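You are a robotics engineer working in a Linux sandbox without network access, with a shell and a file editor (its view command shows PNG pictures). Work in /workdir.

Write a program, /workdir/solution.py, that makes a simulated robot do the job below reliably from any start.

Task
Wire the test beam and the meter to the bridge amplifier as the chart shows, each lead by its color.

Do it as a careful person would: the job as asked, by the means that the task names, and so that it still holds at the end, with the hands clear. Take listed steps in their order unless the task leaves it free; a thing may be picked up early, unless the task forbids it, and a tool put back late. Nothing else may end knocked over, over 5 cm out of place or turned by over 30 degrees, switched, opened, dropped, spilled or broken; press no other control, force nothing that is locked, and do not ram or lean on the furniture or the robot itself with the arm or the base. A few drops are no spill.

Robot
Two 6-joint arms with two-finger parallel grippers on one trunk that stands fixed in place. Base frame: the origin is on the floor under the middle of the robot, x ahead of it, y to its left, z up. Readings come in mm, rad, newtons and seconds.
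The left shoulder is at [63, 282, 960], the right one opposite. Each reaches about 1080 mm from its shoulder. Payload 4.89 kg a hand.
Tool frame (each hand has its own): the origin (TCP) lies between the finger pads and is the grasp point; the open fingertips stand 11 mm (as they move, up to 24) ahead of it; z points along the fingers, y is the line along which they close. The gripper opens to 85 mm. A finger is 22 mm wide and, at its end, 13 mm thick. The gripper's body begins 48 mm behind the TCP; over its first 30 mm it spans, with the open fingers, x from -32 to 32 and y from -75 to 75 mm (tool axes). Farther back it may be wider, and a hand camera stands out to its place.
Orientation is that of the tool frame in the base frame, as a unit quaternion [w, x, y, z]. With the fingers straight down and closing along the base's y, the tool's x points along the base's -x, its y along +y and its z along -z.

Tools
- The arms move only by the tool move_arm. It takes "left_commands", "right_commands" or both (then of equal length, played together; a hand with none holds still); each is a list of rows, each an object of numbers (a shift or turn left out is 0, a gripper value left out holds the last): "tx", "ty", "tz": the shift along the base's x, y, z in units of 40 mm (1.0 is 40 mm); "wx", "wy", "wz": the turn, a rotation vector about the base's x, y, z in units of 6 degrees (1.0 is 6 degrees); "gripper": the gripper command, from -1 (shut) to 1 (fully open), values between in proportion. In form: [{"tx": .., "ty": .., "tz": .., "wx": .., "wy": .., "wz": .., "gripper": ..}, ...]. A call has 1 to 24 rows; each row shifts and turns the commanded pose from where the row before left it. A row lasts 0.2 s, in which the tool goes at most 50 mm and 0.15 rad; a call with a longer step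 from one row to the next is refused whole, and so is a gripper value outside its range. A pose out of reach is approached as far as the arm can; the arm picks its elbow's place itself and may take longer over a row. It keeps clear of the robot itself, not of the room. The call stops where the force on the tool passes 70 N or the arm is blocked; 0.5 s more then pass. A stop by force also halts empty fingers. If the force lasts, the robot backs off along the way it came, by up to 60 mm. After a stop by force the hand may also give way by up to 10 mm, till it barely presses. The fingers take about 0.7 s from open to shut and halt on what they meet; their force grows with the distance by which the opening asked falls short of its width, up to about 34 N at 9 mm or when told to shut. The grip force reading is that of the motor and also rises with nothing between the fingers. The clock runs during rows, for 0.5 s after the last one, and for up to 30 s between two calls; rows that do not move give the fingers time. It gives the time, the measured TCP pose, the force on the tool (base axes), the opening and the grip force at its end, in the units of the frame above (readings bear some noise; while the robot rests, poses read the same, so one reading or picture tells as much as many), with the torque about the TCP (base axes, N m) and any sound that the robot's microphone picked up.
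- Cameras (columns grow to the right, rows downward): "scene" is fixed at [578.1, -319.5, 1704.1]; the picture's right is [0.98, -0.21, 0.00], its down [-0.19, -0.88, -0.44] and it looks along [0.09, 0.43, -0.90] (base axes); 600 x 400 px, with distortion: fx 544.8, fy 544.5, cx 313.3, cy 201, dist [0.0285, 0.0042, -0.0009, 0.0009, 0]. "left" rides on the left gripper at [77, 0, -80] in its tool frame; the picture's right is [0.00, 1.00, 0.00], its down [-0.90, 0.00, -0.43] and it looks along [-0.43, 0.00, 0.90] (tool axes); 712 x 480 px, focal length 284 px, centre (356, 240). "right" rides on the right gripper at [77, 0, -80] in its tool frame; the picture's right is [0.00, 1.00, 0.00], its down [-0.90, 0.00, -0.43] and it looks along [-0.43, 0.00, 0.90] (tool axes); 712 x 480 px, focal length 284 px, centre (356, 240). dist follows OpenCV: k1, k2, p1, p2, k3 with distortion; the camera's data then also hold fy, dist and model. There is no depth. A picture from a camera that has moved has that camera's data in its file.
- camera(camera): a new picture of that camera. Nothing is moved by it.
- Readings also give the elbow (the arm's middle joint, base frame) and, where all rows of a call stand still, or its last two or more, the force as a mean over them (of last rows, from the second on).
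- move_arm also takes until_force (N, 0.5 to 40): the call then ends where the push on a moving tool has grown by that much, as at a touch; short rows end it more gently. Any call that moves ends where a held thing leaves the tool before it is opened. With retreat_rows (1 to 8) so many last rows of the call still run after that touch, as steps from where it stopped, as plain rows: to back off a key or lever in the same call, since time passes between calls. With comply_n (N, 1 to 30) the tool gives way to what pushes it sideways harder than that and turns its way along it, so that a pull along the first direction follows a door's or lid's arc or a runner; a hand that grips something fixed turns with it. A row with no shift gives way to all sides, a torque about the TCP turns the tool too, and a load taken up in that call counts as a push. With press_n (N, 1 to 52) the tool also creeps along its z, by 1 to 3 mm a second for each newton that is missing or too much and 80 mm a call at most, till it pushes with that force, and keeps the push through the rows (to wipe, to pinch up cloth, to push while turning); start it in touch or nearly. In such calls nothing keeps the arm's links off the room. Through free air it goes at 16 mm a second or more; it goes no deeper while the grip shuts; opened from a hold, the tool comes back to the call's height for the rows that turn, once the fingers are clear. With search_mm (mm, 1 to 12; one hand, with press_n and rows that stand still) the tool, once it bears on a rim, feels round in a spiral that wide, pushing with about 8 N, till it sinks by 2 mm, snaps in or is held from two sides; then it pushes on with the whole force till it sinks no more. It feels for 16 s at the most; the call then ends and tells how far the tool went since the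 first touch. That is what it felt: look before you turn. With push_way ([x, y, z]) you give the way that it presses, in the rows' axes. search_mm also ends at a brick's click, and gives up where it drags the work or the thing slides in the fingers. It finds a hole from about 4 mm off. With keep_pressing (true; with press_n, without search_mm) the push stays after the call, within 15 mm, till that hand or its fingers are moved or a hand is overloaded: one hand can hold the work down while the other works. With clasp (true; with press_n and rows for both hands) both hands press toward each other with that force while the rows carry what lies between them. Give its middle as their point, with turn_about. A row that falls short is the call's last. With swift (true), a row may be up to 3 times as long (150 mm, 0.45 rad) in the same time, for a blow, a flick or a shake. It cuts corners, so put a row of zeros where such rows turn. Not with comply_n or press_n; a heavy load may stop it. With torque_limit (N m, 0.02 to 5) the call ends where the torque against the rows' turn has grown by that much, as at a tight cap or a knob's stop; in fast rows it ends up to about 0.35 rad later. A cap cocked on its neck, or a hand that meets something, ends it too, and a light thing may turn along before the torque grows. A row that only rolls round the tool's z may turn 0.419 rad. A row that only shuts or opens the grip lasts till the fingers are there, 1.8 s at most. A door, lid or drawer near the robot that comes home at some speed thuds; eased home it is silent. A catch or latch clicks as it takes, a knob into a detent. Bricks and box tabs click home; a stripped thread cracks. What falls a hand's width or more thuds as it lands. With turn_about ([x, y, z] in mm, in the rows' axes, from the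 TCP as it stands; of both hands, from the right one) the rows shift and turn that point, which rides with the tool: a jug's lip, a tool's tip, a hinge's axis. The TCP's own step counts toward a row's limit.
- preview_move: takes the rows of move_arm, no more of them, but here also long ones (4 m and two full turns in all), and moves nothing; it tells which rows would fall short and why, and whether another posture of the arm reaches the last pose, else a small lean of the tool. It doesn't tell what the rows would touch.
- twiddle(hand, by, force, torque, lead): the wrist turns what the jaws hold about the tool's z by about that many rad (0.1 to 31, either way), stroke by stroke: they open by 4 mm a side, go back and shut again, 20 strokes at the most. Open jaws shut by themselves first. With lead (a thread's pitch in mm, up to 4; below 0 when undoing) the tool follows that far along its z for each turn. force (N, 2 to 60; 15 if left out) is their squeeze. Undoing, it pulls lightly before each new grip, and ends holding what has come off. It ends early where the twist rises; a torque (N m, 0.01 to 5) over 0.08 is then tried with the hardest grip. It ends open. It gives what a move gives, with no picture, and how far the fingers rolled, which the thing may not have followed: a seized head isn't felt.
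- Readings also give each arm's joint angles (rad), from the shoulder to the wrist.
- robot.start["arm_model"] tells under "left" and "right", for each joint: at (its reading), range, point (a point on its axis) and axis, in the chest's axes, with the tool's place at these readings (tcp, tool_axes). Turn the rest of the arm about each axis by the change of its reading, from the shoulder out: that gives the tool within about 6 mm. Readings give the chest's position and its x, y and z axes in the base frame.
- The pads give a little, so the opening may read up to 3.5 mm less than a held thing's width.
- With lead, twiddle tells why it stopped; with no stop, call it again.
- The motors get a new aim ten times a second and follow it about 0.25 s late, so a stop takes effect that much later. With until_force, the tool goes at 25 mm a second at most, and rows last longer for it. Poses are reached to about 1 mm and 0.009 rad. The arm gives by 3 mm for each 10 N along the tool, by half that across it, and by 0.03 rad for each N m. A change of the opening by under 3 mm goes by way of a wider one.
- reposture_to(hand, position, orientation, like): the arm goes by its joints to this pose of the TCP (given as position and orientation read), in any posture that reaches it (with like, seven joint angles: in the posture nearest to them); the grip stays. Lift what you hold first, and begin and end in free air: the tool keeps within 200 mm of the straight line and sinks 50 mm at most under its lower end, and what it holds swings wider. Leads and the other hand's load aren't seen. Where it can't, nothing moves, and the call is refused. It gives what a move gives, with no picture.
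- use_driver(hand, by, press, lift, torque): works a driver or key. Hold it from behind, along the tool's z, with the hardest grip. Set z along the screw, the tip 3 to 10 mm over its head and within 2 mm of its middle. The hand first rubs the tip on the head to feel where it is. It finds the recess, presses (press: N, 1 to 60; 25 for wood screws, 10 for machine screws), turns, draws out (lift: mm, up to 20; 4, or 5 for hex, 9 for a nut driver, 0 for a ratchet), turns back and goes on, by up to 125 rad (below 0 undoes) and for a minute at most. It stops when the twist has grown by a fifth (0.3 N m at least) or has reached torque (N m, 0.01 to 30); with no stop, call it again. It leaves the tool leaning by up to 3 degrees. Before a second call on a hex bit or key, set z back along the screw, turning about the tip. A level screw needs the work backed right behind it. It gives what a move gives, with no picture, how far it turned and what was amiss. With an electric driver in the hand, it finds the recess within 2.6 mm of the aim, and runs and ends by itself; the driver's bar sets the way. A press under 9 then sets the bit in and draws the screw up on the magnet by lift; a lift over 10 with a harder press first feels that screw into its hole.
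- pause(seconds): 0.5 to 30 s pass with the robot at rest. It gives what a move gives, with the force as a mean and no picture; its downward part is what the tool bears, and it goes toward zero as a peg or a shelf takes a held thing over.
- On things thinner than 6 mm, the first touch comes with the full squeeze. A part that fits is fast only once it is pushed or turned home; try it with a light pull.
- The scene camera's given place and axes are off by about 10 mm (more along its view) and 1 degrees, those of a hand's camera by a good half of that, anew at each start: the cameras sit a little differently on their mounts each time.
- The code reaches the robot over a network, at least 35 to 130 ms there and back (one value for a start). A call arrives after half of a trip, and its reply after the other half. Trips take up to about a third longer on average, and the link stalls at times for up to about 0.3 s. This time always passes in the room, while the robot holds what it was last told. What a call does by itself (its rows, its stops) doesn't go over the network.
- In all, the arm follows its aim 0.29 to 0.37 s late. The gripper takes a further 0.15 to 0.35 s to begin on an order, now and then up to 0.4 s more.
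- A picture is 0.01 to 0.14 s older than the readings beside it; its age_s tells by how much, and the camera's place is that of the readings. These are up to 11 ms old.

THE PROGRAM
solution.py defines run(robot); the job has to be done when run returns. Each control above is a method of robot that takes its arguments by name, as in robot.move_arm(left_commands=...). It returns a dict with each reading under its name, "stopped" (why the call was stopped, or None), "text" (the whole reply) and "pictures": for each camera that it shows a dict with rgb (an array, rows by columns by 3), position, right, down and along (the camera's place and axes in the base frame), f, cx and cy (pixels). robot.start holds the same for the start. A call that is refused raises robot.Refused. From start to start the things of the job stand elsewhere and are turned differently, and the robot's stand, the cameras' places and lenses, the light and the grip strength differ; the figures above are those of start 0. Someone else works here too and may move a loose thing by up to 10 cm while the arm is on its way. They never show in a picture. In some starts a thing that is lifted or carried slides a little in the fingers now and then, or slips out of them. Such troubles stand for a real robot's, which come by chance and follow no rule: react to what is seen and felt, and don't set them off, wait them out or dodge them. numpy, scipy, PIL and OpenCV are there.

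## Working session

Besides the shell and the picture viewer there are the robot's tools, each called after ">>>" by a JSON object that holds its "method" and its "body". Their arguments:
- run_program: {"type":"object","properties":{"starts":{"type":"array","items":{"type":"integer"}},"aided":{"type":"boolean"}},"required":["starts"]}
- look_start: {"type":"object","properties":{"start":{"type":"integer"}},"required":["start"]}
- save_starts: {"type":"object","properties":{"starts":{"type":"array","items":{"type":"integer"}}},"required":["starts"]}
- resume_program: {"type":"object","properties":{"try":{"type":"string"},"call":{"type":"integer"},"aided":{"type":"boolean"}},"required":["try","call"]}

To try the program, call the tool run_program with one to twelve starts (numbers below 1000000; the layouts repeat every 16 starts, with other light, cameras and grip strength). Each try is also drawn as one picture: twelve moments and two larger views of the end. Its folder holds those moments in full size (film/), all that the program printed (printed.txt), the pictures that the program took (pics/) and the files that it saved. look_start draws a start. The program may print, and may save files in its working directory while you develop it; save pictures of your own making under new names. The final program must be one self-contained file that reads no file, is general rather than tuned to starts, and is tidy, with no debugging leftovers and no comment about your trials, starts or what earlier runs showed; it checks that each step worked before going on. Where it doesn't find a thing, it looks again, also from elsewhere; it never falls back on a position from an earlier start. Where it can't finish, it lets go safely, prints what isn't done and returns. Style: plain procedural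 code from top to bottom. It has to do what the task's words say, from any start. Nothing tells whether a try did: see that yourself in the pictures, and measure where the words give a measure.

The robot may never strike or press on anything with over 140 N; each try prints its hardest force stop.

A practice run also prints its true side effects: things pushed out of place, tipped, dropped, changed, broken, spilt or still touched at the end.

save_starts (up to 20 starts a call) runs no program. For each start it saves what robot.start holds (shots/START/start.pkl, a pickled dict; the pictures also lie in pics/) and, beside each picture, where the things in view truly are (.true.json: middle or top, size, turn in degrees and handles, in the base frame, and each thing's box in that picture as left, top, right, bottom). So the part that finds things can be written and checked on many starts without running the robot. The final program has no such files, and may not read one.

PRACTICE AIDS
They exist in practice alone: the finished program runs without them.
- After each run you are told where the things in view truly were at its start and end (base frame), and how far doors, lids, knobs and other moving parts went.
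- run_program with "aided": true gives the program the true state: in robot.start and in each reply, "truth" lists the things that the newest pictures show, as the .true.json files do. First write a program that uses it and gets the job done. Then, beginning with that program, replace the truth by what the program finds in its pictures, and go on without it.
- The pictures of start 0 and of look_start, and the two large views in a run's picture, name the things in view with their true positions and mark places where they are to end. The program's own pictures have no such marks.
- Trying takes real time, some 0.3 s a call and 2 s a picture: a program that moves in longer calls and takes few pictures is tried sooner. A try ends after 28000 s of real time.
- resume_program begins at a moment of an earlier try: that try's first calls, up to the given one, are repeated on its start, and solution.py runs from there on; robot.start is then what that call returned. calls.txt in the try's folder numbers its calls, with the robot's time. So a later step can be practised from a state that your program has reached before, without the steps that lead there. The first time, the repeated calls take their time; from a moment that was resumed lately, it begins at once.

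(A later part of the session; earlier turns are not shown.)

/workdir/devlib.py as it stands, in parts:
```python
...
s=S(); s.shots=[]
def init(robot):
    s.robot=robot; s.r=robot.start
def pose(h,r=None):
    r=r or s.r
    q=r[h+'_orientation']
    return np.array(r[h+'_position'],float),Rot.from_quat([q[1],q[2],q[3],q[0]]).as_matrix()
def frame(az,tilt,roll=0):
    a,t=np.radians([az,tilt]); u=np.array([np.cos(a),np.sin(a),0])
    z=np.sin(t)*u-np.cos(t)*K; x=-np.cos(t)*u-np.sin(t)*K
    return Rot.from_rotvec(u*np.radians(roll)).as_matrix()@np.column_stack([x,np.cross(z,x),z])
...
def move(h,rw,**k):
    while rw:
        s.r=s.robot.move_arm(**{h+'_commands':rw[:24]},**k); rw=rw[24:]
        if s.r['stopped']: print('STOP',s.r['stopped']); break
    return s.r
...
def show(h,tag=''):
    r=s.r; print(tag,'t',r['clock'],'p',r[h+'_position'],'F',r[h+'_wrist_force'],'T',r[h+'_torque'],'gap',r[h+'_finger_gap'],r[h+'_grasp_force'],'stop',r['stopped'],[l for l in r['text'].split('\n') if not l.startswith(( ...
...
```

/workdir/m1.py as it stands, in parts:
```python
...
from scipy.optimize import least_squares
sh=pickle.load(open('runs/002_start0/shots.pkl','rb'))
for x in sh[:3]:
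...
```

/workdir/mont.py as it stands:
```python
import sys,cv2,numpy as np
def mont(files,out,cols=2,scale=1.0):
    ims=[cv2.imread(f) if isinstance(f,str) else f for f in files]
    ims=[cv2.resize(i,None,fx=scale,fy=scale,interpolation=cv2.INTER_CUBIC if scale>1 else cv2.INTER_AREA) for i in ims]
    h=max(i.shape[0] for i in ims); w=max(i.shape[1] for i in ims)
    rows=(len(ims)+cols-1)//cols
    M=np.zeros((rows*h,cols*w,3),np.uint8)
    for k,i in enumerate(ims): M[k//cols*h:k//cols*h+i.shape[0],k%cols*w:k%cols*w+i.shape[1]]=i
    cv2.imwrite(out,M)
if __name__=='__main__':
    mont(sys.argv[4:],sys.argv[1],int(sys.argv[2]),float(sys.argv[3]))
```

```bash
cd /workdir; cat > solution.py <<'EOF'
import sys,os
sys.path.insert(0,'/workdir')
from devlib import *
def run(robot):
    init(robot)
    move('right',[dict(ty=-30/40)])
    def t(tag,rw,**k):
        p0=pose('right')[0]; c0=s.r['clock']; move('right',rw,**k); p1=pose('right')[0]
        d=np.array([sum(r.get(a,0) for r in rw)*40 for a in('tx','ty','tz')])
        print(tag,p1,'diff',np.round(p1-p0-d,1),s.r['right_orientation'],round(s.r['clock']-c0,1))
    for k in range(4): t('zero',[{}])
    for k in range(6): t('0.1y',[dict(ty=.1/40)])
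    for k in range(6): t('0.3z',[dict(tz=.3/40)])
    for k in range(6): t('0.3x',[dict(tx=.3/40)])
    for k in range(6): t('1y',[dict(ty=1/40)])
    for k in range(4): t('-5y',[dict(ty=-5/40)])
    for k in range(4): t('5y+still',[dict(ty=5/40),{},{},{},{}])
    for k in range(4): t('-5y slow',[dict(ty=-.5/40)]*10)
    for k in range(4): t('5y until',[dict(ty=1/40)]*5,until_force=6)
    for k in range(4): t('-5y comply',[dict(ty=-1/40)]*5,comply_n=2)
    for k in range(3):
        t('press',[{}],press_n=3,push_way=[0,1,0]); show('right'); t('back',[dict(ty=-20/40)])
EOF
```

```text
(no output)
```

>>> {"method": "resume_program", "body": {"try": "004_start0", "call": 21}}

```text
start 0: the program ran to its end; ended at 93 s after 55 calls; force stops 0; side effects: wire red b is still touched; picture: runs/006_start0/film.png
truly, at the start (base frame, mm): red lead middle [612.0, -109.0, 743.0]; red plug middle [531.0, -26.0, 746.0], turned 27.0 degrees; red plug middle [595.0, 6.0, 746.0], turned 27.0 degrees; black lead middle [351.0, -43.0, 743.0]; black plug middle [379.0, 70.0, 746.0], turned -32.0 degrees; black plug middle [440.0, 32.0, 746.0], turned -32.0 degrees; green lead middle [841.0, -94.0, 743.0]; green plug middle [781.0, 5.0, 746.0], turned 13.0 degrees; green plug middle [850.0, 22.0, 746.0], turned 13.0 degrees; blue lead middle [686.0, -115.0, 744.0]; blue plug middle [666.0, -1.0, 746.0], turned -8.0 degrees; blue plug middle [737.0, -10.0, 746.0], turned -8.0 degrees; yellow lead middle [944.0, -27.0, 743.0]; yellow plug middle [890.0, 14.0, 746.0], turned 7.0 degrees; wiring chart middle [731.0, 372.0, 873.0], turned -4.0 degrees
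truly, at the end (base frame, mm): red lead middle [636.0, -126.0, 753.0]; red plug middle [530.0, -26.0, 747.0], turned 40.0 degrees; red plug middle [689.0, -24.0, 785.0], turned 0.0 degrees; black lead middle [351.0, -43.0, 743.0]; black plug middle [379.0, 70.0, 746.0], turned -32.0 degrees; black plug middle [440.0, 32.0, 746.0], turned -32.0 degrees; green lead middle [841.0, -94.0, 743.0]; green plug middle [781.0, 5.0, 746.0], turned 13.0 degrees; green plug middle [850.0, 22.0, 746.0], turned 13.0 degrees; blue lead middle [709.0, -114.0, 743.0]; blue plug middle [672.0, 3.0, 747.0], turned 7.0 degrees; blue plug middle [737.0, -10.0, 747.0], turned 1.0 degrees; yellow lead middle [944.0, -27.0, 743.0]; yellow plug middle [890.0, 14.0, 746.0], turned 7.0 degrees; wiring chart middle [731.0, 372.0, 873.0], turned -4.0 degrees
701, 0.701, 0.092] 0.9
-5y [688.7  32.2 806.5] diff [ 0.3  0.2 -1. ] [0.091, -0.701, 0.702, 0.092] 0.9
-5y [689.1  27.2 806.5] diff [ 0.4 -0.   0. ] [0.091, -0.701, 0.701, 0.092] 1.0
-5y [688.9  23.  806.4] diff [-0.2  0.8 -0.1] [0.091, -0.701, 0.701, 0.092] 0.9
-5y [688.4  17.6 806.2] diff [-0.5 -0.4 -0.2] [0.091, -0.701, 0.701, 0.092] 0.9
5y+still [689.5  21.5 806.5] diff [ 1.1 -1.1  0.3] [0.091, -0.701, 0.701, 0.092] 1.7
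5y+still [690.1  27.6 806.2] diff [ 0.6  1.1 -0.3] [0.091, -0.701, 0.701, 0.092] 1.8
5y+still [689.9  32.8 805.9] diff [-0.2  0.2 -0.3] [0.091, -0.701, 0.701, 0.092] 1.7
5y+still [688.9  37.  805.9] diff [-1.  -0.8  0. ] [0.091, -0.701, 0.701, 0.092] 1.7
-5y slow [688.   32.8 806. ] diff [-0.9  0.8  0.1] [0.091, -0.701, 0.701, 0.092] 2.8
-5y slow [689.1  28.3 806.1] diff [1.1 0.5 0.1] [0.091, -0.701, 0.701, 0.092] 2.7
-5y slow [689.   22.5 807.1] diff [-0.1 -0.8  1. ] [0.091, -0.701, 0.701, 0.092] 2.7
-5y slow [689.7  17.4 806.5] diff [ 0.7 -0.1 -0.6] [0.091, -0.701, 0.701, 0.092] 2.7
5y until [690.   21.8 806.8] diff [ 0.3 -0.6  0.3] [0.091, -0.701, 0.701, 0.092] 1.7
5y until [689.6  27.8 806.7] diff [-0.4  1.  -0.1] [0.091, -0.701, 0.701, 0.092] 1.8
5y until [689.   31.9 806.4] diff [-0.6 -0.9 -0.3] [0.091, -0.701, 0.701, 0.092] 1.7
5y until [689.   37.5 806.5] diff [0.  0.6 0.1] [0.091, -0.701, 0.701, 0.092] 1.7
-5y comply [689.2  32.9 806.2] diff [ 0.2  0.4 -0.3] [0.091, -0.701, 0.701, 0.092] 1.8
-5y comply [689.2  27.4 806.1] diff [ 0.  -0.5 -0.1] [0.091, -0.701, 0.701, 0.092] 1.7
-5y comply [689.3  22.6 806. ] diff [ 0.1  0.2 -0.1] [0.091, -0.701, 0.701, 0.092] 1.7
-5y comply [689.2  18.  806.6] diff [-0.1  0.4  0.6] [0.091, -0.701, 0.701, 0.092] 1.7
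press [689.2  18.  806.6] diff [0. 0. 0.] [0.091, -0.701, 0.701, 0.092] 1.0
 t 88.6 p [689.2, 18.0, 806.6] F [0.9, 1.5, 0.2] T [0.01, 0.01, 0.02] gap 12.7 33.6 stop None []
back [689.   -1.  807.8] diff [-0.2  1.   1.2] [0.091, -0.701, 0.701, 0.092] 0.9
press [ 6.889e+02 -8.000e-01  8.076e+02] diff [-0.1  0.2 -0.2] [0.091, -0.701, 0.701, 0.092] 0.9
 t 90.4 p [688.9, -0.8, 807.6] F [-0.7, 0.8, -0.4] T [-0.04, 0.03, -0.01] gap 12.7 33.9 stop None []
back [689.1 -20.1 807.1] diff [ 0.2  0.7 -0.5] [0.091, -0.701, 0.702, 0.092] 0.9
press [689.4 -19.4 806.6] diff [ 0.3  0.7 -0.5] [0.091, -0.701, 0.701, 0.092] 1.0
 t 92.3 p [689.4, -19.4, 806.6] F [0.5, -0.8, 0.6] T [-0.02, 0.0, 0.02] gap 12.7 34.3 stop None []
back [689.4 -40.1 806.7] diff [ 0.  -0.7  0.1] [0.091, -0.701, 0.701, 0.092] 0.9
```

```bash
cd /workdir; cut -c1-250 runs/006*/printed.txt | head -90
```

```text
zero [687.8  30.7 805.7] diff [-0.2  0.4 -0.2] [0.091, -0.701, 0.701, 0.092] 0.9
zero [687.9  30.7 805.7] diff [0.1 0.  0. ] [0.091, -0.701, 0.701, 0.092] 0.9
zero [687.9  30.7 805.7] diff [0. 0. 0.] [0.091, -0.701, 0.701, 0.092] 0.9
zero [687.9  30.7 805.7] diff [0. 0. 0.] [0.091, -0.701, 0.701, 0.092] 1.0
0.1y [687.9  30.7 805.7] diff [ 0.  -0.1  0. ] [0.091, -0.701, 0.701, 0.092] 0.9
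0.1y [687.9  30.7 805.7] diff [ 0.  -0.1  0. ] [0.091, -0.701, 0.701, 0.092] 0.9
0.1y [687.9  30.7 805.7] diff [ 0.  -0.1  0. ] [0.091, -0.701, 0.701, 0.092] 1.0
0.1y [688.1  30.5 804.6] diff [ 0.2 -0.3 -1.1] [0.091, -0.701, 0.701, 0.092] 0.9
0.1y [688.1  30.5 804.7] diff [ 0.  -0.1  0.1] [0.091, -0.701, 0.701, 0.092] 0.9
0.1y [687.1  31.7 804.6] diff [-1.   1.1 -0.1] [0.091, -0.701, 0.701, 0.092] 0.9
0.3z [687.1  30.9 806. ] diff [ 0.  -0.8  1.1] [0.091, -0.701, 0.701, 0.092] 1.0
0.3z [687.   31.  805.8] diff [-0.1  0.1 -0.5] [0.091, -0.701, 0.701, 0.092] 0.9
0.3z [687.   31.8 805.4] diff [ 0.   0.8 -0.7] [0.091, -0.701, 0.701, 0.092] 0.9
0.3z [687.   31.8 805.5] diff [ 0.   0.  -0.2] [0.091, -0.701, 0.701, 0.092] 0.9
0.3z [687.   31.8 805.5] diff [ 0.   0.  -0.3] [0.091, -0.701, 0.701, 0.092] 1.0
0.3z [688.2  31.5 806.5] diff [ 1.2 -0.3  0.7] [0.091, -0.701, 0.701, 0.092] 0.9
0.3x [688.   30.5 806.8] diff [-0.5 -1.   0.3] [0.091, -0.701, 0.701, 0.092] 0.9
0.3x [687.9  30.6 806.7] diff [-0.4  0.1 -0.1] [0.091, -0.701, 0.701, 0.092] 1.0
0.3x [688.2  31.6 806.4] diff [ 0.   1.  -0.3] [0.091, -0.701, 0.701, 0.092] 0.9
0.3x [688.3  31.5 806.5] diff [-0.2 -0.1  0.1] [0.091, -0.701, 0.701, 0.092] 0.9
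0.3x [689.   31.1 806.4] diff [ 0.4 -0.4 -0.1] [0.091, -0.701, 0.701, 0.092] 0.9
0.3x [689.   31.2 806.5] diff [-0.3  0.1  0.1] [0.091, -0.701, 0.701, 0.092] 1.0
1y [689.3  32.4 806.5] diff [0.3 0.2 0. ] [0.091, -0.701, 0.701, 0.092] 0.9
1y [689.5  33.2 806.1] diff [ 0.2 -0.2 -0.4] [0.091, -0.701, 0.701, 0.092] 0.9
1y [688.6  34.8 806.3] diff [-0.9  0.6  0.2] [0.091, -0.701, 0.701, 0.092] 0.9
1y [689.   35.4 806.3] diff [ 0.4 -0.4  0. ] [0.091, -0.701, 0.701, 0.092] 0.9
1y [689.   35.3 806.3] diff [ 0.  -1.1  0. ] [0.091, -0.701, 0.701, 0.092] 1.0
1y [688.4  37.  807.5] diff [-0.6  0.7  1.2] [0.091, -0.701, 0.701, 0.092] 0.9
-5y [688.7  32.2 806.5] diff [ 0.3  0.2 -1. ] [0.091, -0.701, 0.702, 0.092] 0.9
-5y [689.1  27.2 806.5] diff [ 0.4 -0.   0. ] [0.091, -0.701, 0.701, 0.092] 1.0
-5y [688.9  23.  806.4] diff [-0.2  0.8 -0.1] [0.091, -0.701, 0.701, 0.092] 0.9
-5y [688.4  17.6 806.2] diff [-0.5 -0.4 -0.2] [0.091, -0.701, 0.701, 0.092] 0.9
5y+still [689.5  21.5 806.5] diff [ 1.1 -1.1  0.3] [0.091, -0.701, 0.701, 0.092] 1.7
5y+still [690.1  27.6 806.2] diff [ 0.6  1.1 -0.3] [0.091, -0.701, 0.701, 0.092] 1.8
5y+still [689.9  32.8 805.9] diff [-0.2  0.2 -0.3] [0.091, -0.701, 0.701, 0.092] 1.7
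5y+still [688.9  37.  805.9] diff [-1.  -0.8  0. ] [0.091, -0.701, 0.701, 0.092] 1.7
-5y slow [688.   32.8 806. ] diff [-0.9  0.8  0.1] [0.091, -0.701, 0.701, 0.092] 2.8
-5y slow [689.1  28.3 806.1] diff [1.1 0.5 0.1] [0.091, -0.701, 0.701, 0.092] 2.7
-5y slow [689.   22.5 807.1] diff [-0.1 -0.8  1. ] [0.091, -0.701, 0.701, 0.092] 2.7
-5y slow [689.7  17.4 806.5] diff [ 0.7 -0.1 -0.6] [0.091, -0.701, 0.701, 0.092] 2.7
5y until [690.   21.8 806.8] diff [ 0.3 -0.6  0.3] [0.091, -0.701, 0.701, 0.092] 1.7
5y until [689.6  27.8 806.7] diff [-0.4  1.  -0.1] [0.091, -0.701, 0.701, 0.092] 1.8
5y until [689.   31.9 806.4] diff [-0.6 -0.9 -0.3] [0.091, -0.701, 0.701, 0.092] 1.7
5y until [689.   37.5 806.5] diff [0.  0.6 0.1] [0.091, -0.701, 0.701, 0.092] 1.7
-5y comply [689.2  32.9 806.2] diff [ 0.2  0.4 -0.3] [0.091, -0.701, 0.701, 0.092] 1.8
-5y comply [689.2  27.4 806.1] diff [ 0.  -0.5 -0.1] [0.091, -0.701, 0.701, 0.092] 1.7
-5y comply [689.3  22.6 806. ] diff [ 0.1  0.2 -0.1] [0.091, -0.701, 0.701, 0.092] 1.7
-5y comply [689.2  18.  806.6] diff [-0.1  0.4  0.6] [0.091, -0.701, 0.701, 0.092] 1.7
press [689.2  18.  806.6] diff [0. 0. 0.] [0.091, -0.701, 0.701, 0.092] 1.0
 t 88.6 p [689.2, 18.0, 806.6] F [0.9, 1.5, 0.2] T [0.01, 0.01, 0.02] gap 12.7 33.6 stop None []
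back [689.   -1.  807.8] diff [-0.2  1.   1.2] [0.091, -0.701, 0.701, 0.092] 0.9
press [ 6.889e+02 -8.000e-01  8.076e+02] diff [-0.1  0.2 -0.2] [0.091, -0.701, 0.701, 0.092] 0.9
 t 90.4 p [688.9, -0.8, 807.6] F [-0.7, 0.8, -0.4] T [-0.04, 0.03, -0.01] gap 12.7 33.9 stop None []
back [689.1 -20.1 807.1] diff [ 0.2  0.7 -0.5] [0.091, -0.701, 0.702, 0.092] 0.9
press [689.4 -19.4 806.6] diff [ 0.3  0.7 -0.5] [0.091, -0.701, 0.701, 0.092] 1.0
 t 92.3 p [689.4, -19.4, 806.6] F [0.5, -0.8, 0.6] T [-0.02, 0.0, 0.02] gap 12.7 34.3 stop None []
back [689.4 -40.1 806.7] diff [ 0.  -0.7  0.1] [0.091, -0.701, 0.701, 0.092] 0.9
```

```bash
cd /workdir; mkdir -p src; cat > src/10_base.py <<'EOF'
"""Wire the test beam and the meter to the bridge amplifier as the chart shows.

The right hand does the work and all the looking. It finds the sockets and calibrates its
camera on them, reads the chart, and then picks each plug off the table and pushes it home.
Lengths are in mm, forces in N; angles are in degrees unless they are rotation vectors.
"""
from types import SimpleNamespace

import cv2
import numpy as np
from scipy.optimize import least_squares, linear_sum_assignment
from scipy.spatial.transform import Rotation

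UP = np.array([0.0, 0.0, 1.0])

# The equipment.
BENCH_HEIGHT = 740.0  # a first guess only: the real height is measured
SOCKET_HEIGHT = 45.0
SOCKET_PITCH = 36.0
SOCKET_COUNT = {"beam": 4, "amplifier": 5}
BOX_HEIGHT = 110.0
PIN, BARREL, RADIUS = 16.0, 32.0, 6.5
COLORS = ["red", "green", "blue", "yellow", "black"]

# The hand, in its tool frame.
FINGER_TIP, FINGER_HALF_WIDTH, FINGER_THICKNESS = 24.3, 11.0, 13.0

state = SimpleNamespace()


# ---------------------------------------------------------------- geometry

def unit(vector):
    return vector / np.linalg.norm(vector)


def heading(azimuth):
    """The level unit vector with this azimuth."""
    return np.array([np.cos(np.radians(azimuth)), np.sin(np.radians(azimuth)), 0.0])


def azimuth_of(vector):
    return np.degrees(np.arctan2(vector[1], vector[0]))


def wrap(angle):
    return (angle + 180.0) % 360.0 - 180.0


def turn(vector):
    return Rotation.from_rotvec(vector).as_matrix()


def turn_between(start, end):
    return Rotation.from_matrix(end @ start.T).as_rotvec()


def hand_axes(azimuth, tilt, roll=0.0):
    """Fingers down and tilted toward the azimuth, camera behind them; rolled about the azimuth."""
    ahead, angle = heading(azimuth), np.radians(tilt)
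    z = np.sin(angle) * ahead - np.cos(angle) * UP
    x = -np.cos(angle) * ahead - np.sin(angle) * UP
    return turn(ahead * np.radians(roll)) @ np.column_stack([x, np.cross(z, x), z])

EOF
cat > src/20_motion.py <<'EOF'

# ---------------------------------------------------------------- motion

def reading(name):
    return state.reply["right_" + name]


def measured_pose(hand="right"):
    w, x, y, z = state.reply[hand + "_orientation"]
    return (np.array(state.reply[hand + "_position"], float),
            Rotation.from_quat([x, y, z, w]).as_matrix())


def spare_reach(position, axes):
    """How much farther the right arm's upper arm and forearm could stretch at this pose."""
    joints = np.array(state.robot.start["arm_model"]["right"]["point"], float)
    pitch_axis = np.array(state.robot.start["arm_model"]["right"]["axis"][1], float)
    tcp = np.array(state.robot.start["arm_model"]["right"]["tcp"], float)
    links = [joints[3] - joints[1], joints[4] - joints[3]]
    length = sum(np.linalg.norm(np.cross(link, pitch_axis)) for link in links)
    side_step = (joints[5] - joints[0]) @ pitch_axis
    wrist_link = np.linalg.norm(np.cross(joints[6] - joints[5], unit(tcp - joints[6])))
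    tool_length = abs((tcp - joints[5]) @ unit(tcp - joints[6]))
    shoulder = np.array(state.robot.start["chest position"]) + joints[0]
    wrist = position - axes[:, 2] * tool_length - shoulder
    swing = azimuth_of(wrist) - np.degrees(np.arcsin(side_step / np.hypot(*wrist[:2])))
    across = heading(swing + 90.0)
    elbow_end = wrist - across * side_step - unit(np.cross(axes[:, 2], across)) * wrist_link
    return length - np.linalg.norm(elbow_end)


def make_rows(shift, spin, step, opening=None):
    count = max(1, int(np.ceil(max(np.linalg.norm(shift) / step, np.linalg.norm(spin) / 0.13))))
    values = np.r_[shift / 40.0, np.degrees(spin) / 6.0] / count
    row = dict(zip(("tx", "ty", "tz", "wx", "wy", "wz"), map(float, values)))
    if opening is not None:
        row["gripper"] = opening / 42.5 - 1.0
    return [row] * count


def play(rows, **options):
    """Play rows with the right hand; tells whether they all ran."""
    state.heard = ""
    for first in range(0, len(rows), 24):
        state.reply = state.robot.move_arm(right_commands=rows[first:first + 24], **options)
        state.heard += str(state.reply.get("heard", ""))
        if state.reply["stopped"]:
            return False
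    return True


def move(position, axes=None, step=40.0, opening=None, **options):
    """Go in a straight line and come to rest; tells whether the hand went all the way.

    The arm scatters by a millimetre about its commanded pose, so that pose is tracked as the
    mean of the readings since the last stop, and moves are reckoned from it.
    """
    start, start_axes = state.aim
    axes = start_axes if axes is None else axes
    rows = make_rows(position - start, turn_between(start_axes, axes), step, opening)
    arrived = play(rows + [{}], **options)
    place, place_axes = measured_pose()
    loaded = np.linalg.norm(reading("wrist_force")) > 3.0
    if not arrived or (not loaded and np.linalg.norm(place - position) > 3.0):
        state.aim, state.aim_count = (place, place_axes), 1
    elif loaded:
        state.aim = (position, axes)
    else:
        state.aim_count += 1
        share = 1.0 / min(state.aim_count, 8)
        state.aim = (position + share * (place - position),
                     turn(share * turn_between(axes, place_axes)) @ axes)
    return arrived


def shift(offset, **options):
    return move(state.aim[0] + offset, **options)


def set_fingers(opening):
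    play([{"gripper": opening / 42.5 - 1.0}])
    return reading("finger_gap")


def park_left_hand():
    """Lift the left hand and draw it back to its own side, clear of the work and the chart."""
    for goal in (None, np.array([430.0, 430.0, 1180.0])):
        place = measured_pose("left")[0]
        goal = np.array([place[0], place[1], 1180.0]) if goal is None else goal
        rows = make_rows(goal - place, np.zeros(3), 45.0)
        state.reply = state.robot.move_arm(left_commands=rows)

EOF
cat > src/30_camera.py <<'EOF'

# ---------------------------------------------------------------- pictures

def make_view(picture, hand):
    given_axes = np.column_stack([picture["right"], picture["down"], picture["along"]])
    return SimpleNamespace(rgb=picture["rgb"].astype(np.float32), hand=hand,
                           given_place=np.array(picture["position"], float),
                           given_axes=Rotation.from_matrix(given_axes).as_matrix(),
                           focal=picture["f"], centre=np.array([picture["cx"], picture["cy"]]))


def look():
    return make_view(state.robot.camera(camera="right")["pictures"]["right"], measured_pose())


def camera_pose(view, mount=None):
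    """The camera's true place and axes: the given ones, put right by the calibrated mount."""
    mount = state.mount if mount is None else mount
    return view.given_place + view.given_axes @ mount[:3], view.given_axes @ turn(mount[3:])


def project(view, points, mount=None):
    place, axes = camera_pose(view, mount)
    local = (points - place) @ axes
    return local[..., :2] / np.maximum(local[..., 2:], 1.0) * view.focal + view.centre


def back_project(view, pixels, height):
    """The points at this height that show at these pixels."""
    place, axes = camera_pose(view)
    flat = (np.asarray(pixels) - view.centre) / view.focal
    rays = np.concatenate([flat, np.ones_like(flat[..., :1])], -1) @ axes.T
    return place + rays * (height - place[2]) / rays[..., 2:]


def sample(image, pixels, outside=np.nan):
    """The image's values at an array of pixels that has one or two dimensions."""
    grid = np.asarray(pixels, np.float32).reshape(-1, pixels.shape[-2], 2)
    values = cv2.remap(image, grid, None, cv2.INTER_LINEAR, borderMode=cv2.BORDER_CONSTANT,
                       borderValue=(outside,) * 4)
    return values.reshape(pixels.shape[:-1] + image.shape[2:])


def plane_points(origin, across, down, columns, rows):
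    """A grid of points in a plane, to draw a true-to-scale picture of it."""
    return origin + rows[:, None, None] * down + columns[None, :, None] * across


def blur(image, sigma):
    return cv2.GaussianBlur(image.astype(np.float32), (0, 0), sigma)


def peaks(score, size, least):
    """Rows and columns of the local maxima, the highest first."""
    rows, columns = np.nonzero((score >= cv2.dilate(score, np.ones((size, size)))) & (score > least))
    order = np.argsort(-score[rows, columns])
    return rows[order], columns[order]

EOF
cat > src/40_sockets.py <<'EOF'

# ---------------------------------------------------------------- sockets

def socket_places(panel):
    """A panel's sockets, from left to right as one faces it."""
    steps = (np.arange(panel.count) - (panel.count - 1) / 2) * SOCKET_PITCH
    return panel.middle + steps[:, None] * heading(panel.azimuth - 90.0)


def spot_panels(view):
    """Rough panels: even rows of dark discs, four on blue and five on a pale ground."""
    place, axes = camera_pose(view)
    ahead = heading(azimuth_of(axes[:, 2]))
    across, height = np.cross(ahead, UP), BENCH_HEIGHT + SOCKET_HEIGHT
    grid = plane_points(np.r_[place[:2], height], across, ahead,
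                        np.arange(-480, 480, 1.5), np.arange(150, 750, 2.0))
    light = np.log(blur(view.rgb.max(2), 0.5) + 5)
    spokes = [np.cos(a) * across + np.sin(a) * UP for a in np.radians(np.arange(0, 360, 30))]
    inner = np.array([sample(light, project(view, grid + 5.0 * spoke)) for spoke in spokes])
    outer = np.array([sample(light, project(view, grid + 10.5 * spoke)) for spoke in spokes])
    score = np.nan_to_num(outer.mean(0) - inner.mean(0) - 1.5 * outer.std(0) - inner.std(0), nan=-1)
    rows, columns = (index[:80] for index in peaks(score, 9, 0.03))
    spots, scores = grid[rows, columns], score[rows, columns]
    ground = np.log(sample(view.rgb + 5, project(view, spots - 14.0 * UP), 5.0))
    is_blue = ground[:, 2] - ground[:, 0] > 0.45
    panels = {}
    for name, count in SOCKET_COUNT.items():
        own = is_blue == (name == "beam")
        points, weights, best = spots[own], scores[own], 0.0
        for first in points:
            for last in points:
                scale = SOCKET_PITCH * (count - 1) / max(np.linalg.norm(last - first), 1.0)
                if not 0.8 < scale < 1.25 or unit(last - first) @ across < 0.7:
                    continue
                misses = np.linalg.norm(np.linspace(first, last, count)[:, None] - points, axis=2)
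                total = weights[misses.argmin(1)].sum()
                if misses.min(1).max() < 4.5 and total > best:
                    best = total
                    panels[name] = SimpleNamespace(
                        count=count, middle=place + ((first + last) / 2 - place) * scale,
                        azimuth=azimuth_of(last - first) + 90.0)
    return panels


def find_socket(view, guess, azimuth, leeway):
    """The pixel of the socket within this leeway of the guess, or None."""
    step, across = 0.25, heading(azimuth - 90.0)
    ticks = np.arange(-10.0, 10.1, step)
    radius = np.hypot(*np.meshgrid(ticks, ticks))
    model = blur((radius > 7.5) + 0.7 * ((radius > 2.3) & (radius < 3.1)), 0.7 / step)
    ticks = np.arange(-10.0 - leeway, 10.1 + leeway, step)
    patch = sample(view.rgb.max(2), project(view, plane_points(guess, across, UP, ticks, ticks)))
    if np.isnan(patch).any():
        return None
    match = cv2.matchTemplate(patch, model, cv2.TM_CCOEFF_NORMED)
    _, quality, _, (column, row) = cv2.minMaxLoc(match)
    if quality < 0.8 or not (0 < row < len(match) - 1 and 0 < column < len(match) - 1):
        return None
    offset = []
    for index, (low, top, high) in ((column, match[row, column - 1:column + 2]),
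                                    (row, match[row - 1:row + 2, column])):
        offset.append((index + 0.5 * (low - high) / (low - 2 * top + high)) * step - leeway)
    return project(view, guess + offset[0] * across + offset[1] * UP)


def sight_sockets(view, leeway):
    """(view, panel name, index, pixel) of each socket that shows plainly."""
    sightings, place = [], camera_pose(view)[0]
    for name, panel in state.panels.items():
        for index, socket in enumerate(socket_places(panel)):
            if unit(socket - place) @ heading(panel.azimuth) > 0.5:
                pixel = find_socket(view, socket, panel.azimuth, leeway)
                if pixel is not None:
                    sightings.append((view, name, index, pixel))
    return sightings


def calibrate(sightings):
    """Fit the camera's mount and both panels to the sightings; gives each sighting's miss."""
    def unpack(values):
        return {name: SimpleNamespace(count=SOCKET_COUNT[name], middle=own[:3], azimuth=own[3])
                for name, own in zip(SOCKET_COUNT, values[6:].reshape(2, 4))}

    def misses(values):
        sockets = {name: socket_places(panel) for name, panel in unpack(values).items()}
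        errors = [project(view, sockets[name][index], values[:6]) - pixel
                  for view, name, index, pixel in sightings]
        return np.r_[np.ravel(errors), values[:3] / 20.0, values[3:6] / 0.04,
                     (values - first)[6:] / 200.0]

    first = np.concatenate([state.mount] + [np.r_[state.panels[name].middle, state.panels[name].azimuth]
                                            for name in SOCKET_COUNT])
    fit = least_squares(misses, first, loss="soft_l1", f_scale=0.3, x_scale="jac")
    state.mount, state.panels = fit.x[:6], unpack(fit.x)
    state.table = np.mean([panel.middle[2] for panel in state.panels.values()]) - SOCKET_HEIGHT
    return np.linalg.norm(fit.fun[:2 * len(sightings)].reshape(-1, 2), axis=1)

EOF
cat > build.py <<'EOF'
import glob,sys
parts=sorted(glob.glob('/workdir/src/[0-9]*.py'))
txt=''.join(open(p).read() for p in parts).rstrip('\n')+'\n'
open('/workdir/core.py','w').write(txt)
if len(sys.argv)>1:
    open('/workdir/solution.py','w').write(txt+(open(sys.argv[1]).read() if sys.argv[1]!='final' else ''))
EOF
python3 build.py; cat > t1.py <<'EOF'
from core import *
import pickle,time
sh=pickle.load(open('runs/002_start0/shots.pkl','rb'))
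state.mount=np.zeros(6)
state.robot=SimpleNamespace(start=pickle.load(open('shots/0/start.pkl','rb')))
print(spare_reach(np.array([950,20,767.]),hand_axes(90,15)), spare_reach(np.array([850,20,767.]),hand_axes(90,15)))
V=[make_view(x['pic'],None) for x in sh if x['cam']=='right']
for v in V[:3]:
    t=time.time(); print(spot_panels(v),time.time()-t)
state.panels={'beam':SimpleNamespace(count=4,middle=np.array([538,107,786.]),azimuth=90.),'amplifier':SimpleNamespace(count=5,middle=np.array([760,104,786.]),azimuth=90.)}
for lee in (12,3):
    S=sum([sight_sockets(v,lee) for v in V],[]); t=time.time(); m=calibrate(S); print(len(S),np.median(m),m.max(),state.mount[:3],np.degrees(state.mount[3:]),state.panels,state.table,time.time()-t)
print([ (V.index(s[0]) if 0 else [id(v) for v in V].index(id(s[0])),s[1][0],s[2],round(x,2)) for s,x in zip(S,m)])
EOF
python3 t1.py
```

```text
-41.14797674402337 50.928520140194905
{} 1.0006210803985596
{'beam': namespace(count=4, middle=array([533.78397013, 107.92485718, 787.95700056]), azimuth=np.float64(90.88192148560141)), 'amplifier': namespace(count=5, middle=array([757.16570183, 107.17896213, 789.37239742]), azimuth=np.float64(90.61502589962174))} 0.6972768306732178
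{} 0.6255054473876953
43 0.16010169347352973 0.5738400197521247 [-3.6015603  -2.95808003  1.50156898] [0.19531136 0.18705097 0.17513296] {'beam': namespace(count=4, middle=array([536.49228884, 105.14376121, 784.85564921]), azimuth=np.float64(89.92774159861256)), 'amplifier': namespace(count=5, middle=array([759.54012964, 105.0754075 , 784.70877143]), azimuth=np.float64(89.90396337630308))} 739.7822103198815 0.8225774765014648
47 0.17036032420338518 0.7268288427205069 [-3.16280054 -3.66456976  2.1906276 ] [0.14038028 0.16784468 0.16580898] {'beam': namespace(count=4, middle=array([536.12349943, 105.29127247, 784.11796723]), azimuth=np.float64(90.05486230667091)), 'amplifier': namespace(count=5, middle=array([759.19102845, 105.40457449, 783.93054596]), azimuth=np.float64(89.94055352711726))} 739.0242565941792 0.18490099906921387
[(0, 'b', 1, np.float64(0.07)), (0, 'b', 2, np.float64(0.07)), (0, 'b', 3, np.float64(0.1)), (0, 'a', 0, np.float64(0.1)), (0, 'a', 1, np.float64(0.16)), (0, 'a', 2, np.float64(0.17)), (0, 'a', 3, np.float64(0.2)), (1, 'b', 0, np.float64(0.15)), (1, 'b', 1, np.float64(0.12)), (1, 'b', 2, np.float64(0.12)), (1, 'b', 3, np.float64(0.12)), (1, 'a', 0, np.float64(0.05)), (1, 'a', 1, np.float64(0.06)), (1, 'a', 2, np.float64(0.05)), (1, 'a', 3, np.float64(0.04)), (1, 'a', 4, np.float64(0.02)), (2, 'b', 0, np.float64(0.19)), (2, 'b', 2, np.float64(0.6)), (2, 'b', 3, np.float64(0.22)), (2, 'a', 0, np.float64(0.29)), (2, 'a', 1, np.float64(0.3)), (2, 'a', 3, np.float64(0.32)), (2, 'a', 4, np.float64(0.28)), (3, 'b', 1, np.float64(0.39)), (3, 'b', 2, np.float64(0.42)), (3, 'b', 3, np.float64(0.5)), (3, 'a', 0, np.float64(0.34)), (3, 'a', 1, np.float64(0.5)), (3, 'a', 2, np.float64(0.73)), (4, 'b', 1, np.float64(0.38)), (4, 'b', 2, np.float64(0.05)), (4, 'b',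 3, np.float64(0.11)), (4, 'a', 0, np.float64(0.14)), (4, 'a', 1, np.float64(0.05)), (5, 'b', 2, np.float64(0.37)), (5, 'b', 3, np.float64(0.34)), (5, 'a', 1, np.float64(0.15)), (5, 'a', 2, np.float64(0.27)), (5, 'a', 3, np.float64(0.35)), (6, 'a', 1, np.float64(0.3)), (6, 'a', 2, np.float64(0.17)), (6, 'a', 3, np.float64(0.09)), (7, 'b', 3, np.float64(0.4)), (8, 'b', 3, np.float64(0.37)), (9, 'a', 0, np.float64(0.14)), (9, 'a', 1, np.float64(0.05)), (9, 'a', 2, np.float64(0.29))]
```

```bash
cd /workdir; cat > src/45_survey.py <<'EOF'

def aim_camera(target, azimuth, tilt, distance, roll=0.0):
    """The hand's pose that shows the target at this distance, clear of the fingers."""
    axes = hand_axes(azimuth, tilt, roll)
    return target - axes @ (CAMERA_PLACE + distance * CLEAR_SIGHT), axes


def survey():
    """Find both panels, then calibrate the camera on their sockets from several sides."""
    state.mount, state.panels = np.zeros(6), {}
    for x, y, z in ((620, -210, 1010), (620, -130, 960), (500, -260, 960), (740, -260, 960),
                    (620, -340, 1010), (620, -40, 1060)):
        move(np.array([x, y, z], float), hand_axes(90, 30), opening=85.0)
        view = look()
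        state.panels.update(spot_panels(view))
        if len(state.panels) == 2:
            break
    else:
        return False
    beam, amplifier = state.panels["beam"], state.panels["amplifier"]
    between = (socket_places(beam)[-1] + socket_places(amplifier)[0]) / 2
    views, sightings = [], []
    for target, slew, tilt, distance, roll in (
            (between, 0, 45, 260, 0), (amplifier.middle, -35, 40, 190, 0),
            (amplifier.middle, 0, 55, 170, 25), (amplifier.middle, 30, 35, 190, 0),
            (beam.middle, 35, 40, 190, 0), (beam.middle, 0, 55, 170, -25),
            (beam.middle, -30, 35, 190, 0), (between - 60 * heading(beam.azimuth), 0, 15, 190, 0)):
        move(*aim_camera(target, beam.azimuth + slew, tilt, distance, roll))
        views.append(look())
        sightings += sight_sockets(views[-1], 10.0)
        if sightings:
            calibrate(sightings)
    sightings = [each for view in views for each in sight_sockets(view, 3.0)]
    misses = calibrate(sightings)
    print(f"{len(sightings)} sockets sighted, median miss {np.median(misses):.2f} px")
    return len(sightings) >= 20 and np.median(misses) < 0.6

EOF
python3 - <<'EOF'
import re
p='/workdir/src/10_base.py'; t=open(p).read()
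t=t.replace("FINGER_TIP, FINGER_HALF_WIDTH, FINGER_THICKNESS = 24.3, 11.0, 13.0\n","FINGER_TIP, FINGER_HALF_WIDTH, FINGER_THICKNESS = 24.3, 11.0, 13.0\nCAMERA_PLACE = np.array([77.0, 0.0, -80.0])\nCLEAR_SIGHT = np.array([-0.34, 0.0, 0.94])  # a line of sight that passes the fingers\n")
open(p,'w').write(t)
p='/workdir/src/30_camera.py'; t=open(p).read()
t=t.replace('''def look():
    return''','''def look():
    play([{}])
    return''')
open(p,'w').write(t)
EOF
cat > dev_collect.py <<'EOF'

import pickle,time
def run(robot):
    state.robot, state.reply = robot, robot.start
    state.aim, state.aim_count = measured_pose(), 4
    park_left_hand()
    ok=survey()
    print(ok,state.mount[:3].round(2),np.degrees(state.mount[3:]).round(2),state.panels,state.table)
    if not ok: return
    beam, amp = state.panels["beam"], state.panels["amplifier"]
    C=(beam.middle+amp.middle)/2; u=heading(beam.azimuth); data=[]
    def snap(tag):
        play([{}]); r=robot.camera(camera='right'); data.append(dict(tag=tag,pic=r['pictures']['right'],truth=r['truth'],hand=measured_pose(),gap=reading('finger_gap'))); return r
    move(C-20*u+UP*190+[50,0,0],hand_axes(beam.azimuth,55)); snap('chart')
    move(C-60*u+UP*230,hand_axes(beam.azimuth,0)); r=snap('over')
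    move(C-70*u+UP*130+[110,0,0],hand_axes(beam.azimuth,0)); snap('over')
    move(C-70*u+UP*130-[130,0,0],hand_axes(beam.azimuth,0)); snap('over')
    pl=[t for t in r['truth'] if 'plug' in t['name']]
    rng=np.random.default_rng(int(C[0]*100))
    for col in ['black',str(rng.choice(['red','blue'])),str(rng.choice(['green','yellow','red','blue']))]:
        c=[t for t in pl if col in t['name']]
        if not c: continue
        t=c[rng.integers(len(c))]; az=90+((t['yaw']+90)%180-90)
        p=np.array(t['centre'])-heading(az)*16+UP*85
        if spare_reach(p,hand_axes(az,15))<10: continue
        move(p,hand_axes(az,15),opening=45); snap('hover '+col)
    pickle.dump(dict(data=data,mount=state.mount,panels={k:vars(v) for k,v in state.panels.items()},table=state.table),open('data.pkl','wb'))
EOF
python3 build.py dev_collect.py
```

```text
(no output)
```

>>> {"method": "run_program", "body": {"starts": [16,17], "aided": true}}

```text
start 16: the program ran to its end; ended at 62 s after 50 calls; force stops 0; side effects: none; picture: runs/007_start16/film.png
truly, at the start (base frame, mm): red lead middle [612.0, -109.0, 743.0]; red plug middle [531.0, -26.0, 746.0], turned 27.0 degrees; red plug middle [595.0, 6.0, 746.0], turned 27.0 degrees; black lead middle [351.0, -43.0, 743.0]; black plug middle [379.0, 70.0, 746.0], turned -32.0 degrees; black plug middle [440.0, 32.0, 746.0], turned -32.0 degrees; green lead middle [841.0, -94.0, 743.0]; green plug middle [781.0, 5.0, 746.0], turned 13.0 degrees; green plug middle [850.0, 22.0, 746.0], turned 13.0 degrees; blue lead middle [686.0, -115.0, 744.0]; blue plug middle [666.0, -1.0, 746.0], turned -8.0 degrees; blue plug middle [737.0, -10.0, 746.0], turned -8.0 degrees; yellow lead middle [944.0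, -27.0, 743.0]; yellow plug middle [890.0, 14.0, 746.0], turned 7.0 degrees; wiring chart middle [731.0, 372.0, 873.0], turned -4.0 degrees
truly, at the end (base frame, mm): red lead middle [612.0, -109.0, 743.0]; red plug middle [531.0, -26.0, 746.0], turned 27.0 degrees; red plug middle [595.0, 6.0, 746.0], turned 27.0 degrees; black lead middle [351.0, -43.0, 743.0]; black plug middle [379.0, 70.0, 746.0], turned -32.0 degrees; black plug middle [440.0, 32.0, 746.0], turned -32.0 degrees; green lead middle [841.0, -94.0, 743.0]; green plug middle [781.0, 5.0, 746.0], turned 13.0 degrees; green plug middle [850.0, 22.0, 746.0], turned 13.0 degrees; blue lead middle [686.0, -115.0, 744.0]; blue plug middle [666.0, -1.0, 746.0], turned -8.0 degrees; blue plug middle [737.0, -10.0, 746.0], turned -8.0 degrees; yellow lead middle [944.0, -27.0, 743.0]; yellow plug middle [890.0, 14.0, 746.0], turned 7.0 degrees; wiring chart middle [731.0, 372.0, 873.0], turned -4.0 degrees
51 sockets sighted, median miss 0.27 px
True [-3.81 -1.66  4.79] [0.13 0.16 0.16] {'beam': namespace(count=4, middle=array([534.23394811, 105.20860427, 783.8378012 ]), azimuth=np.float64(90.08275172367956)), 'amplifier': namespace(count=5, middle=array([757.08693257, 105.41164979, 783.875652  ]), azimuth=np.float64(90.13485276511642))} 738.8567266019825

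start 17: the program ran to its end; ended at 63 s after 50 calls; force stops 0; side effects: none; picture: runs/007_start17/film.png
truly, at the start (base frame, mm): red lead middle [555.0, -129.0, 744.0]; red plug middle [558.0, -13.0, 746.0], turned -19.0 degrees; red plug middle [625.0, -36.0, 746.0], turned -19.0 degrees; black lead middle [477.0, -106.0, 743.0]; black plug middle [392.0, -28.0, 746.0], turned 30.0 degrees; black plug middle [453.0, 9.0, 746.0], turned 27.0 degrees; green lead middle [788.0, -92.0, 743.0]; green plug middle [735.0, 11.0, 746.0], turned 9.0 degrees; green plug middle [805.0, 23.0, 746.0], turned 9.0 degrees; blue lead middle [612.0, -83.0, 743.0]; blue plug middle [609.0, 34.0, 746.0], turned -18.0 degrees; blue plug middle [678.0, 12.0, 746.0], turned -18.0 degrees; yellow lead middle [885.0, -30.0, 743.0]; yellow plug middle [842.0, 10.0, 746.0], turned -8.0 degrees; wiring chart middle [650.0, 340.0, 873.0], turned 10.0 degrees
truly, at the end (base frame, mm): red lead middle [555.0, -129.0, 744.0]; red plug middle [558.0, -13.0, 746.0], turned -19.0 degrees; red plug middle [625.0, -36.0, 746.0], turned -19.0 degrees; black lead middle [477.0, -106.0, 743.0]; black plug middle [392.0, -28.0, 746.0], turned 30.0 degrees; black plug middle [453.0, 9.0, 746.0], turned 27.0 degrees; green lead middle [788.0, -92.0, 743.0]; green plug middle [735.0, 11.0, 746.0], turned 9.0 degrees; green plug middle [805.0, 23.0, 746.0], turned 9.0 degrees; blue lead middle [612.0, -83.0, 743.0]; blue plug middle [609.0, 34.0, 746.0], turned -18.0 degrees; blue plug middle [678.0, 12.0, 746.0], turned -18.0 degrees; yellow lead middle [885.0, -30.0, 743.0]; yellow plug middle [842.0, 10.0, 746.0], turned -8.0 degrees; wiring chart middle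 [650.0, 340.0, 873.0], turned 10.0 degrees
50 sockets sighted, median miss 0.20 px
True [ 0.45  0.16 -1.29] [ 0.12 -0.19  0.26] {'beam': namespace(count=4, middle=array([484.9961879 , 104.47899365, 784.20024773]), azimuth=np.float64(90.00032394607338)), 'amplifier': namespace(count=5, middle=array([708.07888541, 104.58757216, 784.25134924]), azimuth=np.float64(90.04926639483797))} 739.225798484067
```

```bash
cd /workdir; cat runs/00[78]*/printed.txt
```

```text
51 sockets sighted, median miss 0.27 px
True [-3.81 -1.66  4.79] [0.13 0.16 0.16] {'beam': namespace(count=4, middle=array([534.23394811, 105.20860427, 783.8378012 ]), azimuth=np.float64(90.08275172367956)), 'amplifier': namespace(count=5, middle=array([757.08693257, 105.41164979, 783.875652  ]), azimuth=np.float64(90.13485276511642))} 738.8567266019825
50 sockets sighted, median miss 0.20 px
True [ 0.45  0.16 -1.29] [ 0.12 -0.19  0.26] {'beam': namespace(count=4, middle=array([484.9961879 , 104.47899365, 784.20024773]), azimuth=np.float64(90.00032394607338)), 'amplifier': namespace(count=5, middle=array([708.07888541, 104.58757216, 784.25134924]), azimuth=np.float64(90.04926639483797))} 739.225798484067
```

```bash
cd /workdir; cat > off.py <<'EOF'
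import glob,json,cv2,pickle,numpy as np
import core
from core import *
def load(path):
    p=json.load(open(path[:-4]+'.json')); p['rgb']=cv2.imread(path)[...,::-1].copy(); return make_view(p,None)
def views(run): return [load(f) for f in sorted(glob.glob(run+'/pics/*_right.png'))[1:]]
def setup(run):
    d=pickle.load(open(run+'/data.pkl','rb')); state.mount=d['mount']; state.table=d['table']; state.panels={k:SimpleNamespace(**v) for k,v in d['panels'].items()}; return d
def save(name,rgb,scale=1,g=.7):
    im=(255*(np.clip(np.nan_to_num(rgb),0,255)/255.)**g).astype(np.uint8)
    if im.ndim==3: im=im[...,::-1]
    cv2.imwrite('v/'+name+'.png',cv2.resize(im,None,fx=scale,fy=scale,interpolation=cv2.INTER_CUBIC))
EOF
cat > t2.py <<'EOF'
from off import *
import sys
np.set_printoptions(suppress=True,linewidth=200,precision=3)
for run in sys.argv[1:]:
    setup(run); V=views(run)
    S=[e for v in V for e in sight_sockets(v,3.)]
    m0=state.mount.copy()
    for free in ([],[0],[1],[0,1],[0,1,2,3],[0,1,2,3,4,5]):
        def res(x):
            e=np.zeros(7); e[free]=x[14:]
            P={n:socket_places(SimpleNamespace(count=SOCKET_COUNT[n],middle=o[:3],azimuth=o[3])) for n,o in zip(SOCKET_COUNT,x[6:14].reshape(2,4))}
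            out=[]
            for v,n,i,px in S:
                q=(project(v,P[n][i],x[:6])-v.centre)/v.focal; r2=q@q
                q=q*(1+e[0])*(1+e[1]*r2+e[5]*r2*r2)*[1,1+e[4]]*v.focal+v.centre+e[2:4]
                out.append(q-px)
            return np.ravel(out)
        x0=np.r_[m0,np.concatenate([np.r_[p.middle,p.azimuth] for p in state.panels.values()]),np.zeros(len(free))]
        f=least_squares(res,x0,loss='soft_l1',f_scale=.3,x_scale='jac')
        print(len(S),free,'rms %.3f'%np.sqrt(np.mean(f.fun**2)),f.x[:3],np.degrees(f.x[3:6]),f.x[10:14],f.x[14:])
        if free==[]: R=f.fun.reshape(-1,2)
    for k,v in enumerate(V):
        print(k,' '.join(f'{n[0]}{i}({r[0]:.1f},{r[1]:.1f})' for (w,n,i,px),r in zip(S,R) if w is v))
EOF
python3 t2.py runs/007_start16 runs/007_start17; P=runs/007_start16/pics; python3 mont.py v/a.png 3 0.85 $(ls $P/*right.png | tail -n +2 | head -12)
```

```text
79 [] rms 0.229 [-3.897 -1.598  4.725] [0.087 0.151 0.234] [757.204 105.427 783.968  90.04 ] []
79 [0] rms 0.229 [-3.897 -1.597  4.735] [0.088 0.151 0.234] [757.204 105.427 783.968  90.04 ] [-0.]
79 [1] rms 0.228 [-3.899 -1.571  4.664] [0.095 0.152 0.233] [757.202 105.434 783.962  90.042] [0.]
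79 [0, 1] rms 0.228 [-3.897 -1.575  4.61 ] [0.094 0.151 0.233] [757.2   105.435 783.961  90.044] [0. 0.]
79 [0, 1, 2, 3] rms 0.222 [-3.89  -1.708  4.724] [0.176 0.172 0.227] [757.194 105.431 783.916  90.063] [-0.     0.001  0.11  -0.529]
79 [0, 1, 2, 3, 4, 5] rms 0.217 [-3.891 -1.754  4.803] [0.206 0.173 0.215] [757.194 105.455 783.815  90.087] [-0.     0.001  0.135 -0.627 -0.002 -0.   ]
0 b0(0.0,0.2) b1(0.1,0.2) b2(0.1,0.1) b3(0.2,0.0) a0(0.1,0.1) a1(0.1,0.1) a2(0.1,0.2) a3(0.1,0.2) a4(0.0,0.1)
1 b0(0.3,-0.1) b1(0.1,0.0) b2(0.1,-0.0) b3(0.1,-0.0) a0(0.0,-0.1) a1(0.0,-0.0) a2(-0.0,0.0) a3(0.0,0.0) a4(-0.0,0.1)
2 a0(0.0,0.4) a1(0.0,0.5) a2(0.1,0.4) a3(0.1,0.4) a4(0.2,0.4)
3 b1(-0.1,-0.7) b2(-0.0,-0.6) b3(0.2,-0.5) a0(0.2,-0.5) a1(0.1,-0.4) a2(0.2,-0.3) a3(0.1,-0.3) a4(0.2,-0.2)
4 a0(-0.1,-0.4) a1(-0.0,-0.4) a2(-0.1,-0.4) a3(-0.2,-0.4) a4(-0.3,-0.4)
5 b0(0.0,-0.2) b1(-0.0,-0.2) b2(0.0,-0.1) b3(-0.0,-0.0)
6 b0(0.3,0.3) b1(0.3,0.5) b2(0.2,0.3) b3(0.1,0.3) a0(0.0,0.4) a1(-0.0,0.4) a2(-0.0,0.3)
7 b0(0.2,0.3) b1(0.2,0.4) b2(0.1,0.4) b3(0.1,0.3)
8 b0(-0.3,-0.2) b1(-0.2,-0.2) b2(-0.2,-0.2) b3(-0.1,-0.1) a0(-0.1,-0.2) a1(-0.1,-0.2) a2(-0.1,-0.2) a3(-0.1,-0.2) a4(-0.1,-0.2)
9 
10 
11 a0(-0.0,-0.1) a1(0.0,0.0) a2(0.0,0.1) a3(0.0,0.0) a4(-0.0,-0.0)
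12 b0(-0.0,-0.0) b1(-0.1,0.0) b2(-0.2,-0.1) b3(-0.3,-0.2)
13 b0(-0.4,0.3) b1(-0.4,0.3)
14 b2(-0.6,-0.1) b3(-0.4,-0.1) a1(-0.2,-0.2) a2(-0.1,-0.1)
15 b2(-0.2,0.3) b3(-0.1,0.2) a1(-0.0,0.2) a2(0.0,0.3)
78 [] rms 0.170 [ 0.441  0.148 -1.334] [ 0.099 -0.178  0.245] [708.09  104.609 784.295  90.03 ] []
78 [0] rms 0.166 [ 0.449  0.18  -0.891] [ 0.11  -0.179  0.244] [708.093 104.597 784.306  90.018] [-0.002]
78 [1] rms 0.169 [ 0.45   0.169 -1.38 ] [ 0.105 -0.18   0.244] [708.092 104.62  784.292  90.028] [0.]
78 [0, 1] rms 0.165 [ 0.453  0.189 -0.932] [ 0.112 -0.18   0.244] [708.094 104.603 784.305  90.018] [-0.002  0.   ]
78 [0, 1, 2, 3] rms 0.153 [ 0.297  0.151 -0.993] [ 0.11  -0.245  0.248] [708.12  104.552 784.294  90.026] [-0.002  0.001 -0.528 -0.002]
78 [0, 1, 2, 3, 4, 5] rms 0.152 [ 0.299  0.169 -0.987] [ 0.114 -0.249  0.248] [708.122 104.549 784.329  90.027] [-0.002 -0.    -0.551 -0.036  0.     0.001]
0 b0(0.1,0.1) b1(0.2,0.0) b2(0.2,0.0) b3(0.1,-0.0) a0(0.1,-0.0) a1(0.1,0.0) a2(0.1,0.1) a3(0.1,0.1) a4(0.1,0.1)
1 b0(0.2,0.1) b1(0.2,-0.0) b2(0.1,-0.3) b3(0.2,-0.1) a0(0.0,-0.1) a1(0.0,-0.1) a2(-0.0,-0.1) a3(0.0,-0.2) a4(-0.0,-0.2)
2 a0(0.1,0.2) a1(0.1,0.2) a2(0.1,0.2) a3(0.2,0.2) a4(0.2,0.2)
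3 b2(-0.6,-0.2) b3(-0.1,0.1) a0(-0.3,0.0) a1(-0.2,-0.1) a2(-0.2,-0.1) a3(-0.1,-0.2) a4(-0.1,-0.2)
4 a0(0.2,0.2) a1(0.1,0.1) a2(0.2,0.1) a3(0.1,0.0) a4(0.0,-0.1)
5 b0(0.1,0.0) b1(0.1,0.0) b2(0.0,0.0) b3(-0.1,-0.0)
6 b0(-0.3,0.1) b1(-0.3,0.2) b2(-0.0,-0.0) b3(0.1,0.0) a0(-0.1,-0.0) a1(-0.1,-0.0) a2(0.1,-0.0)
7 b0(0.1,0.3) b1(0.0,0.3) b2(-0.0,0.2) b3(-0.0,0.0)
8 b0(-0.1,-0.1) b1(-0.0,-0.1) b2(-0.0,-0.1) b3(0.0,-0.2) a0(-0.2,-0.1) a1(-0.2,-0.1) a2(-0.3,-0.1) a3(-0.3,-0.1) a4(-0.3,-0.1)
9 
10 
11 a0(0.1,0.1) a1(0.1,0.1) a2(0.0,0.1) a3(-0.0,0.1) a4(-0.1,0.1)
12 b0(0.1,-0.0) b1(0.0,-0.0) b2(-0.1,-0.0) b3(-0.1,0.0)
13 b0(0.2,0.0) b2(0.2,0.2) b3(-0.0,-0.1)
14 b0(-0.3,-0.4) b1(-0.2,-0.4) a0(-0.1,-0.1)
15 b3(0.2,0.0) a1(1.0,-0.1) a2(0.2,0.1) a3(0.2,0.1)
```

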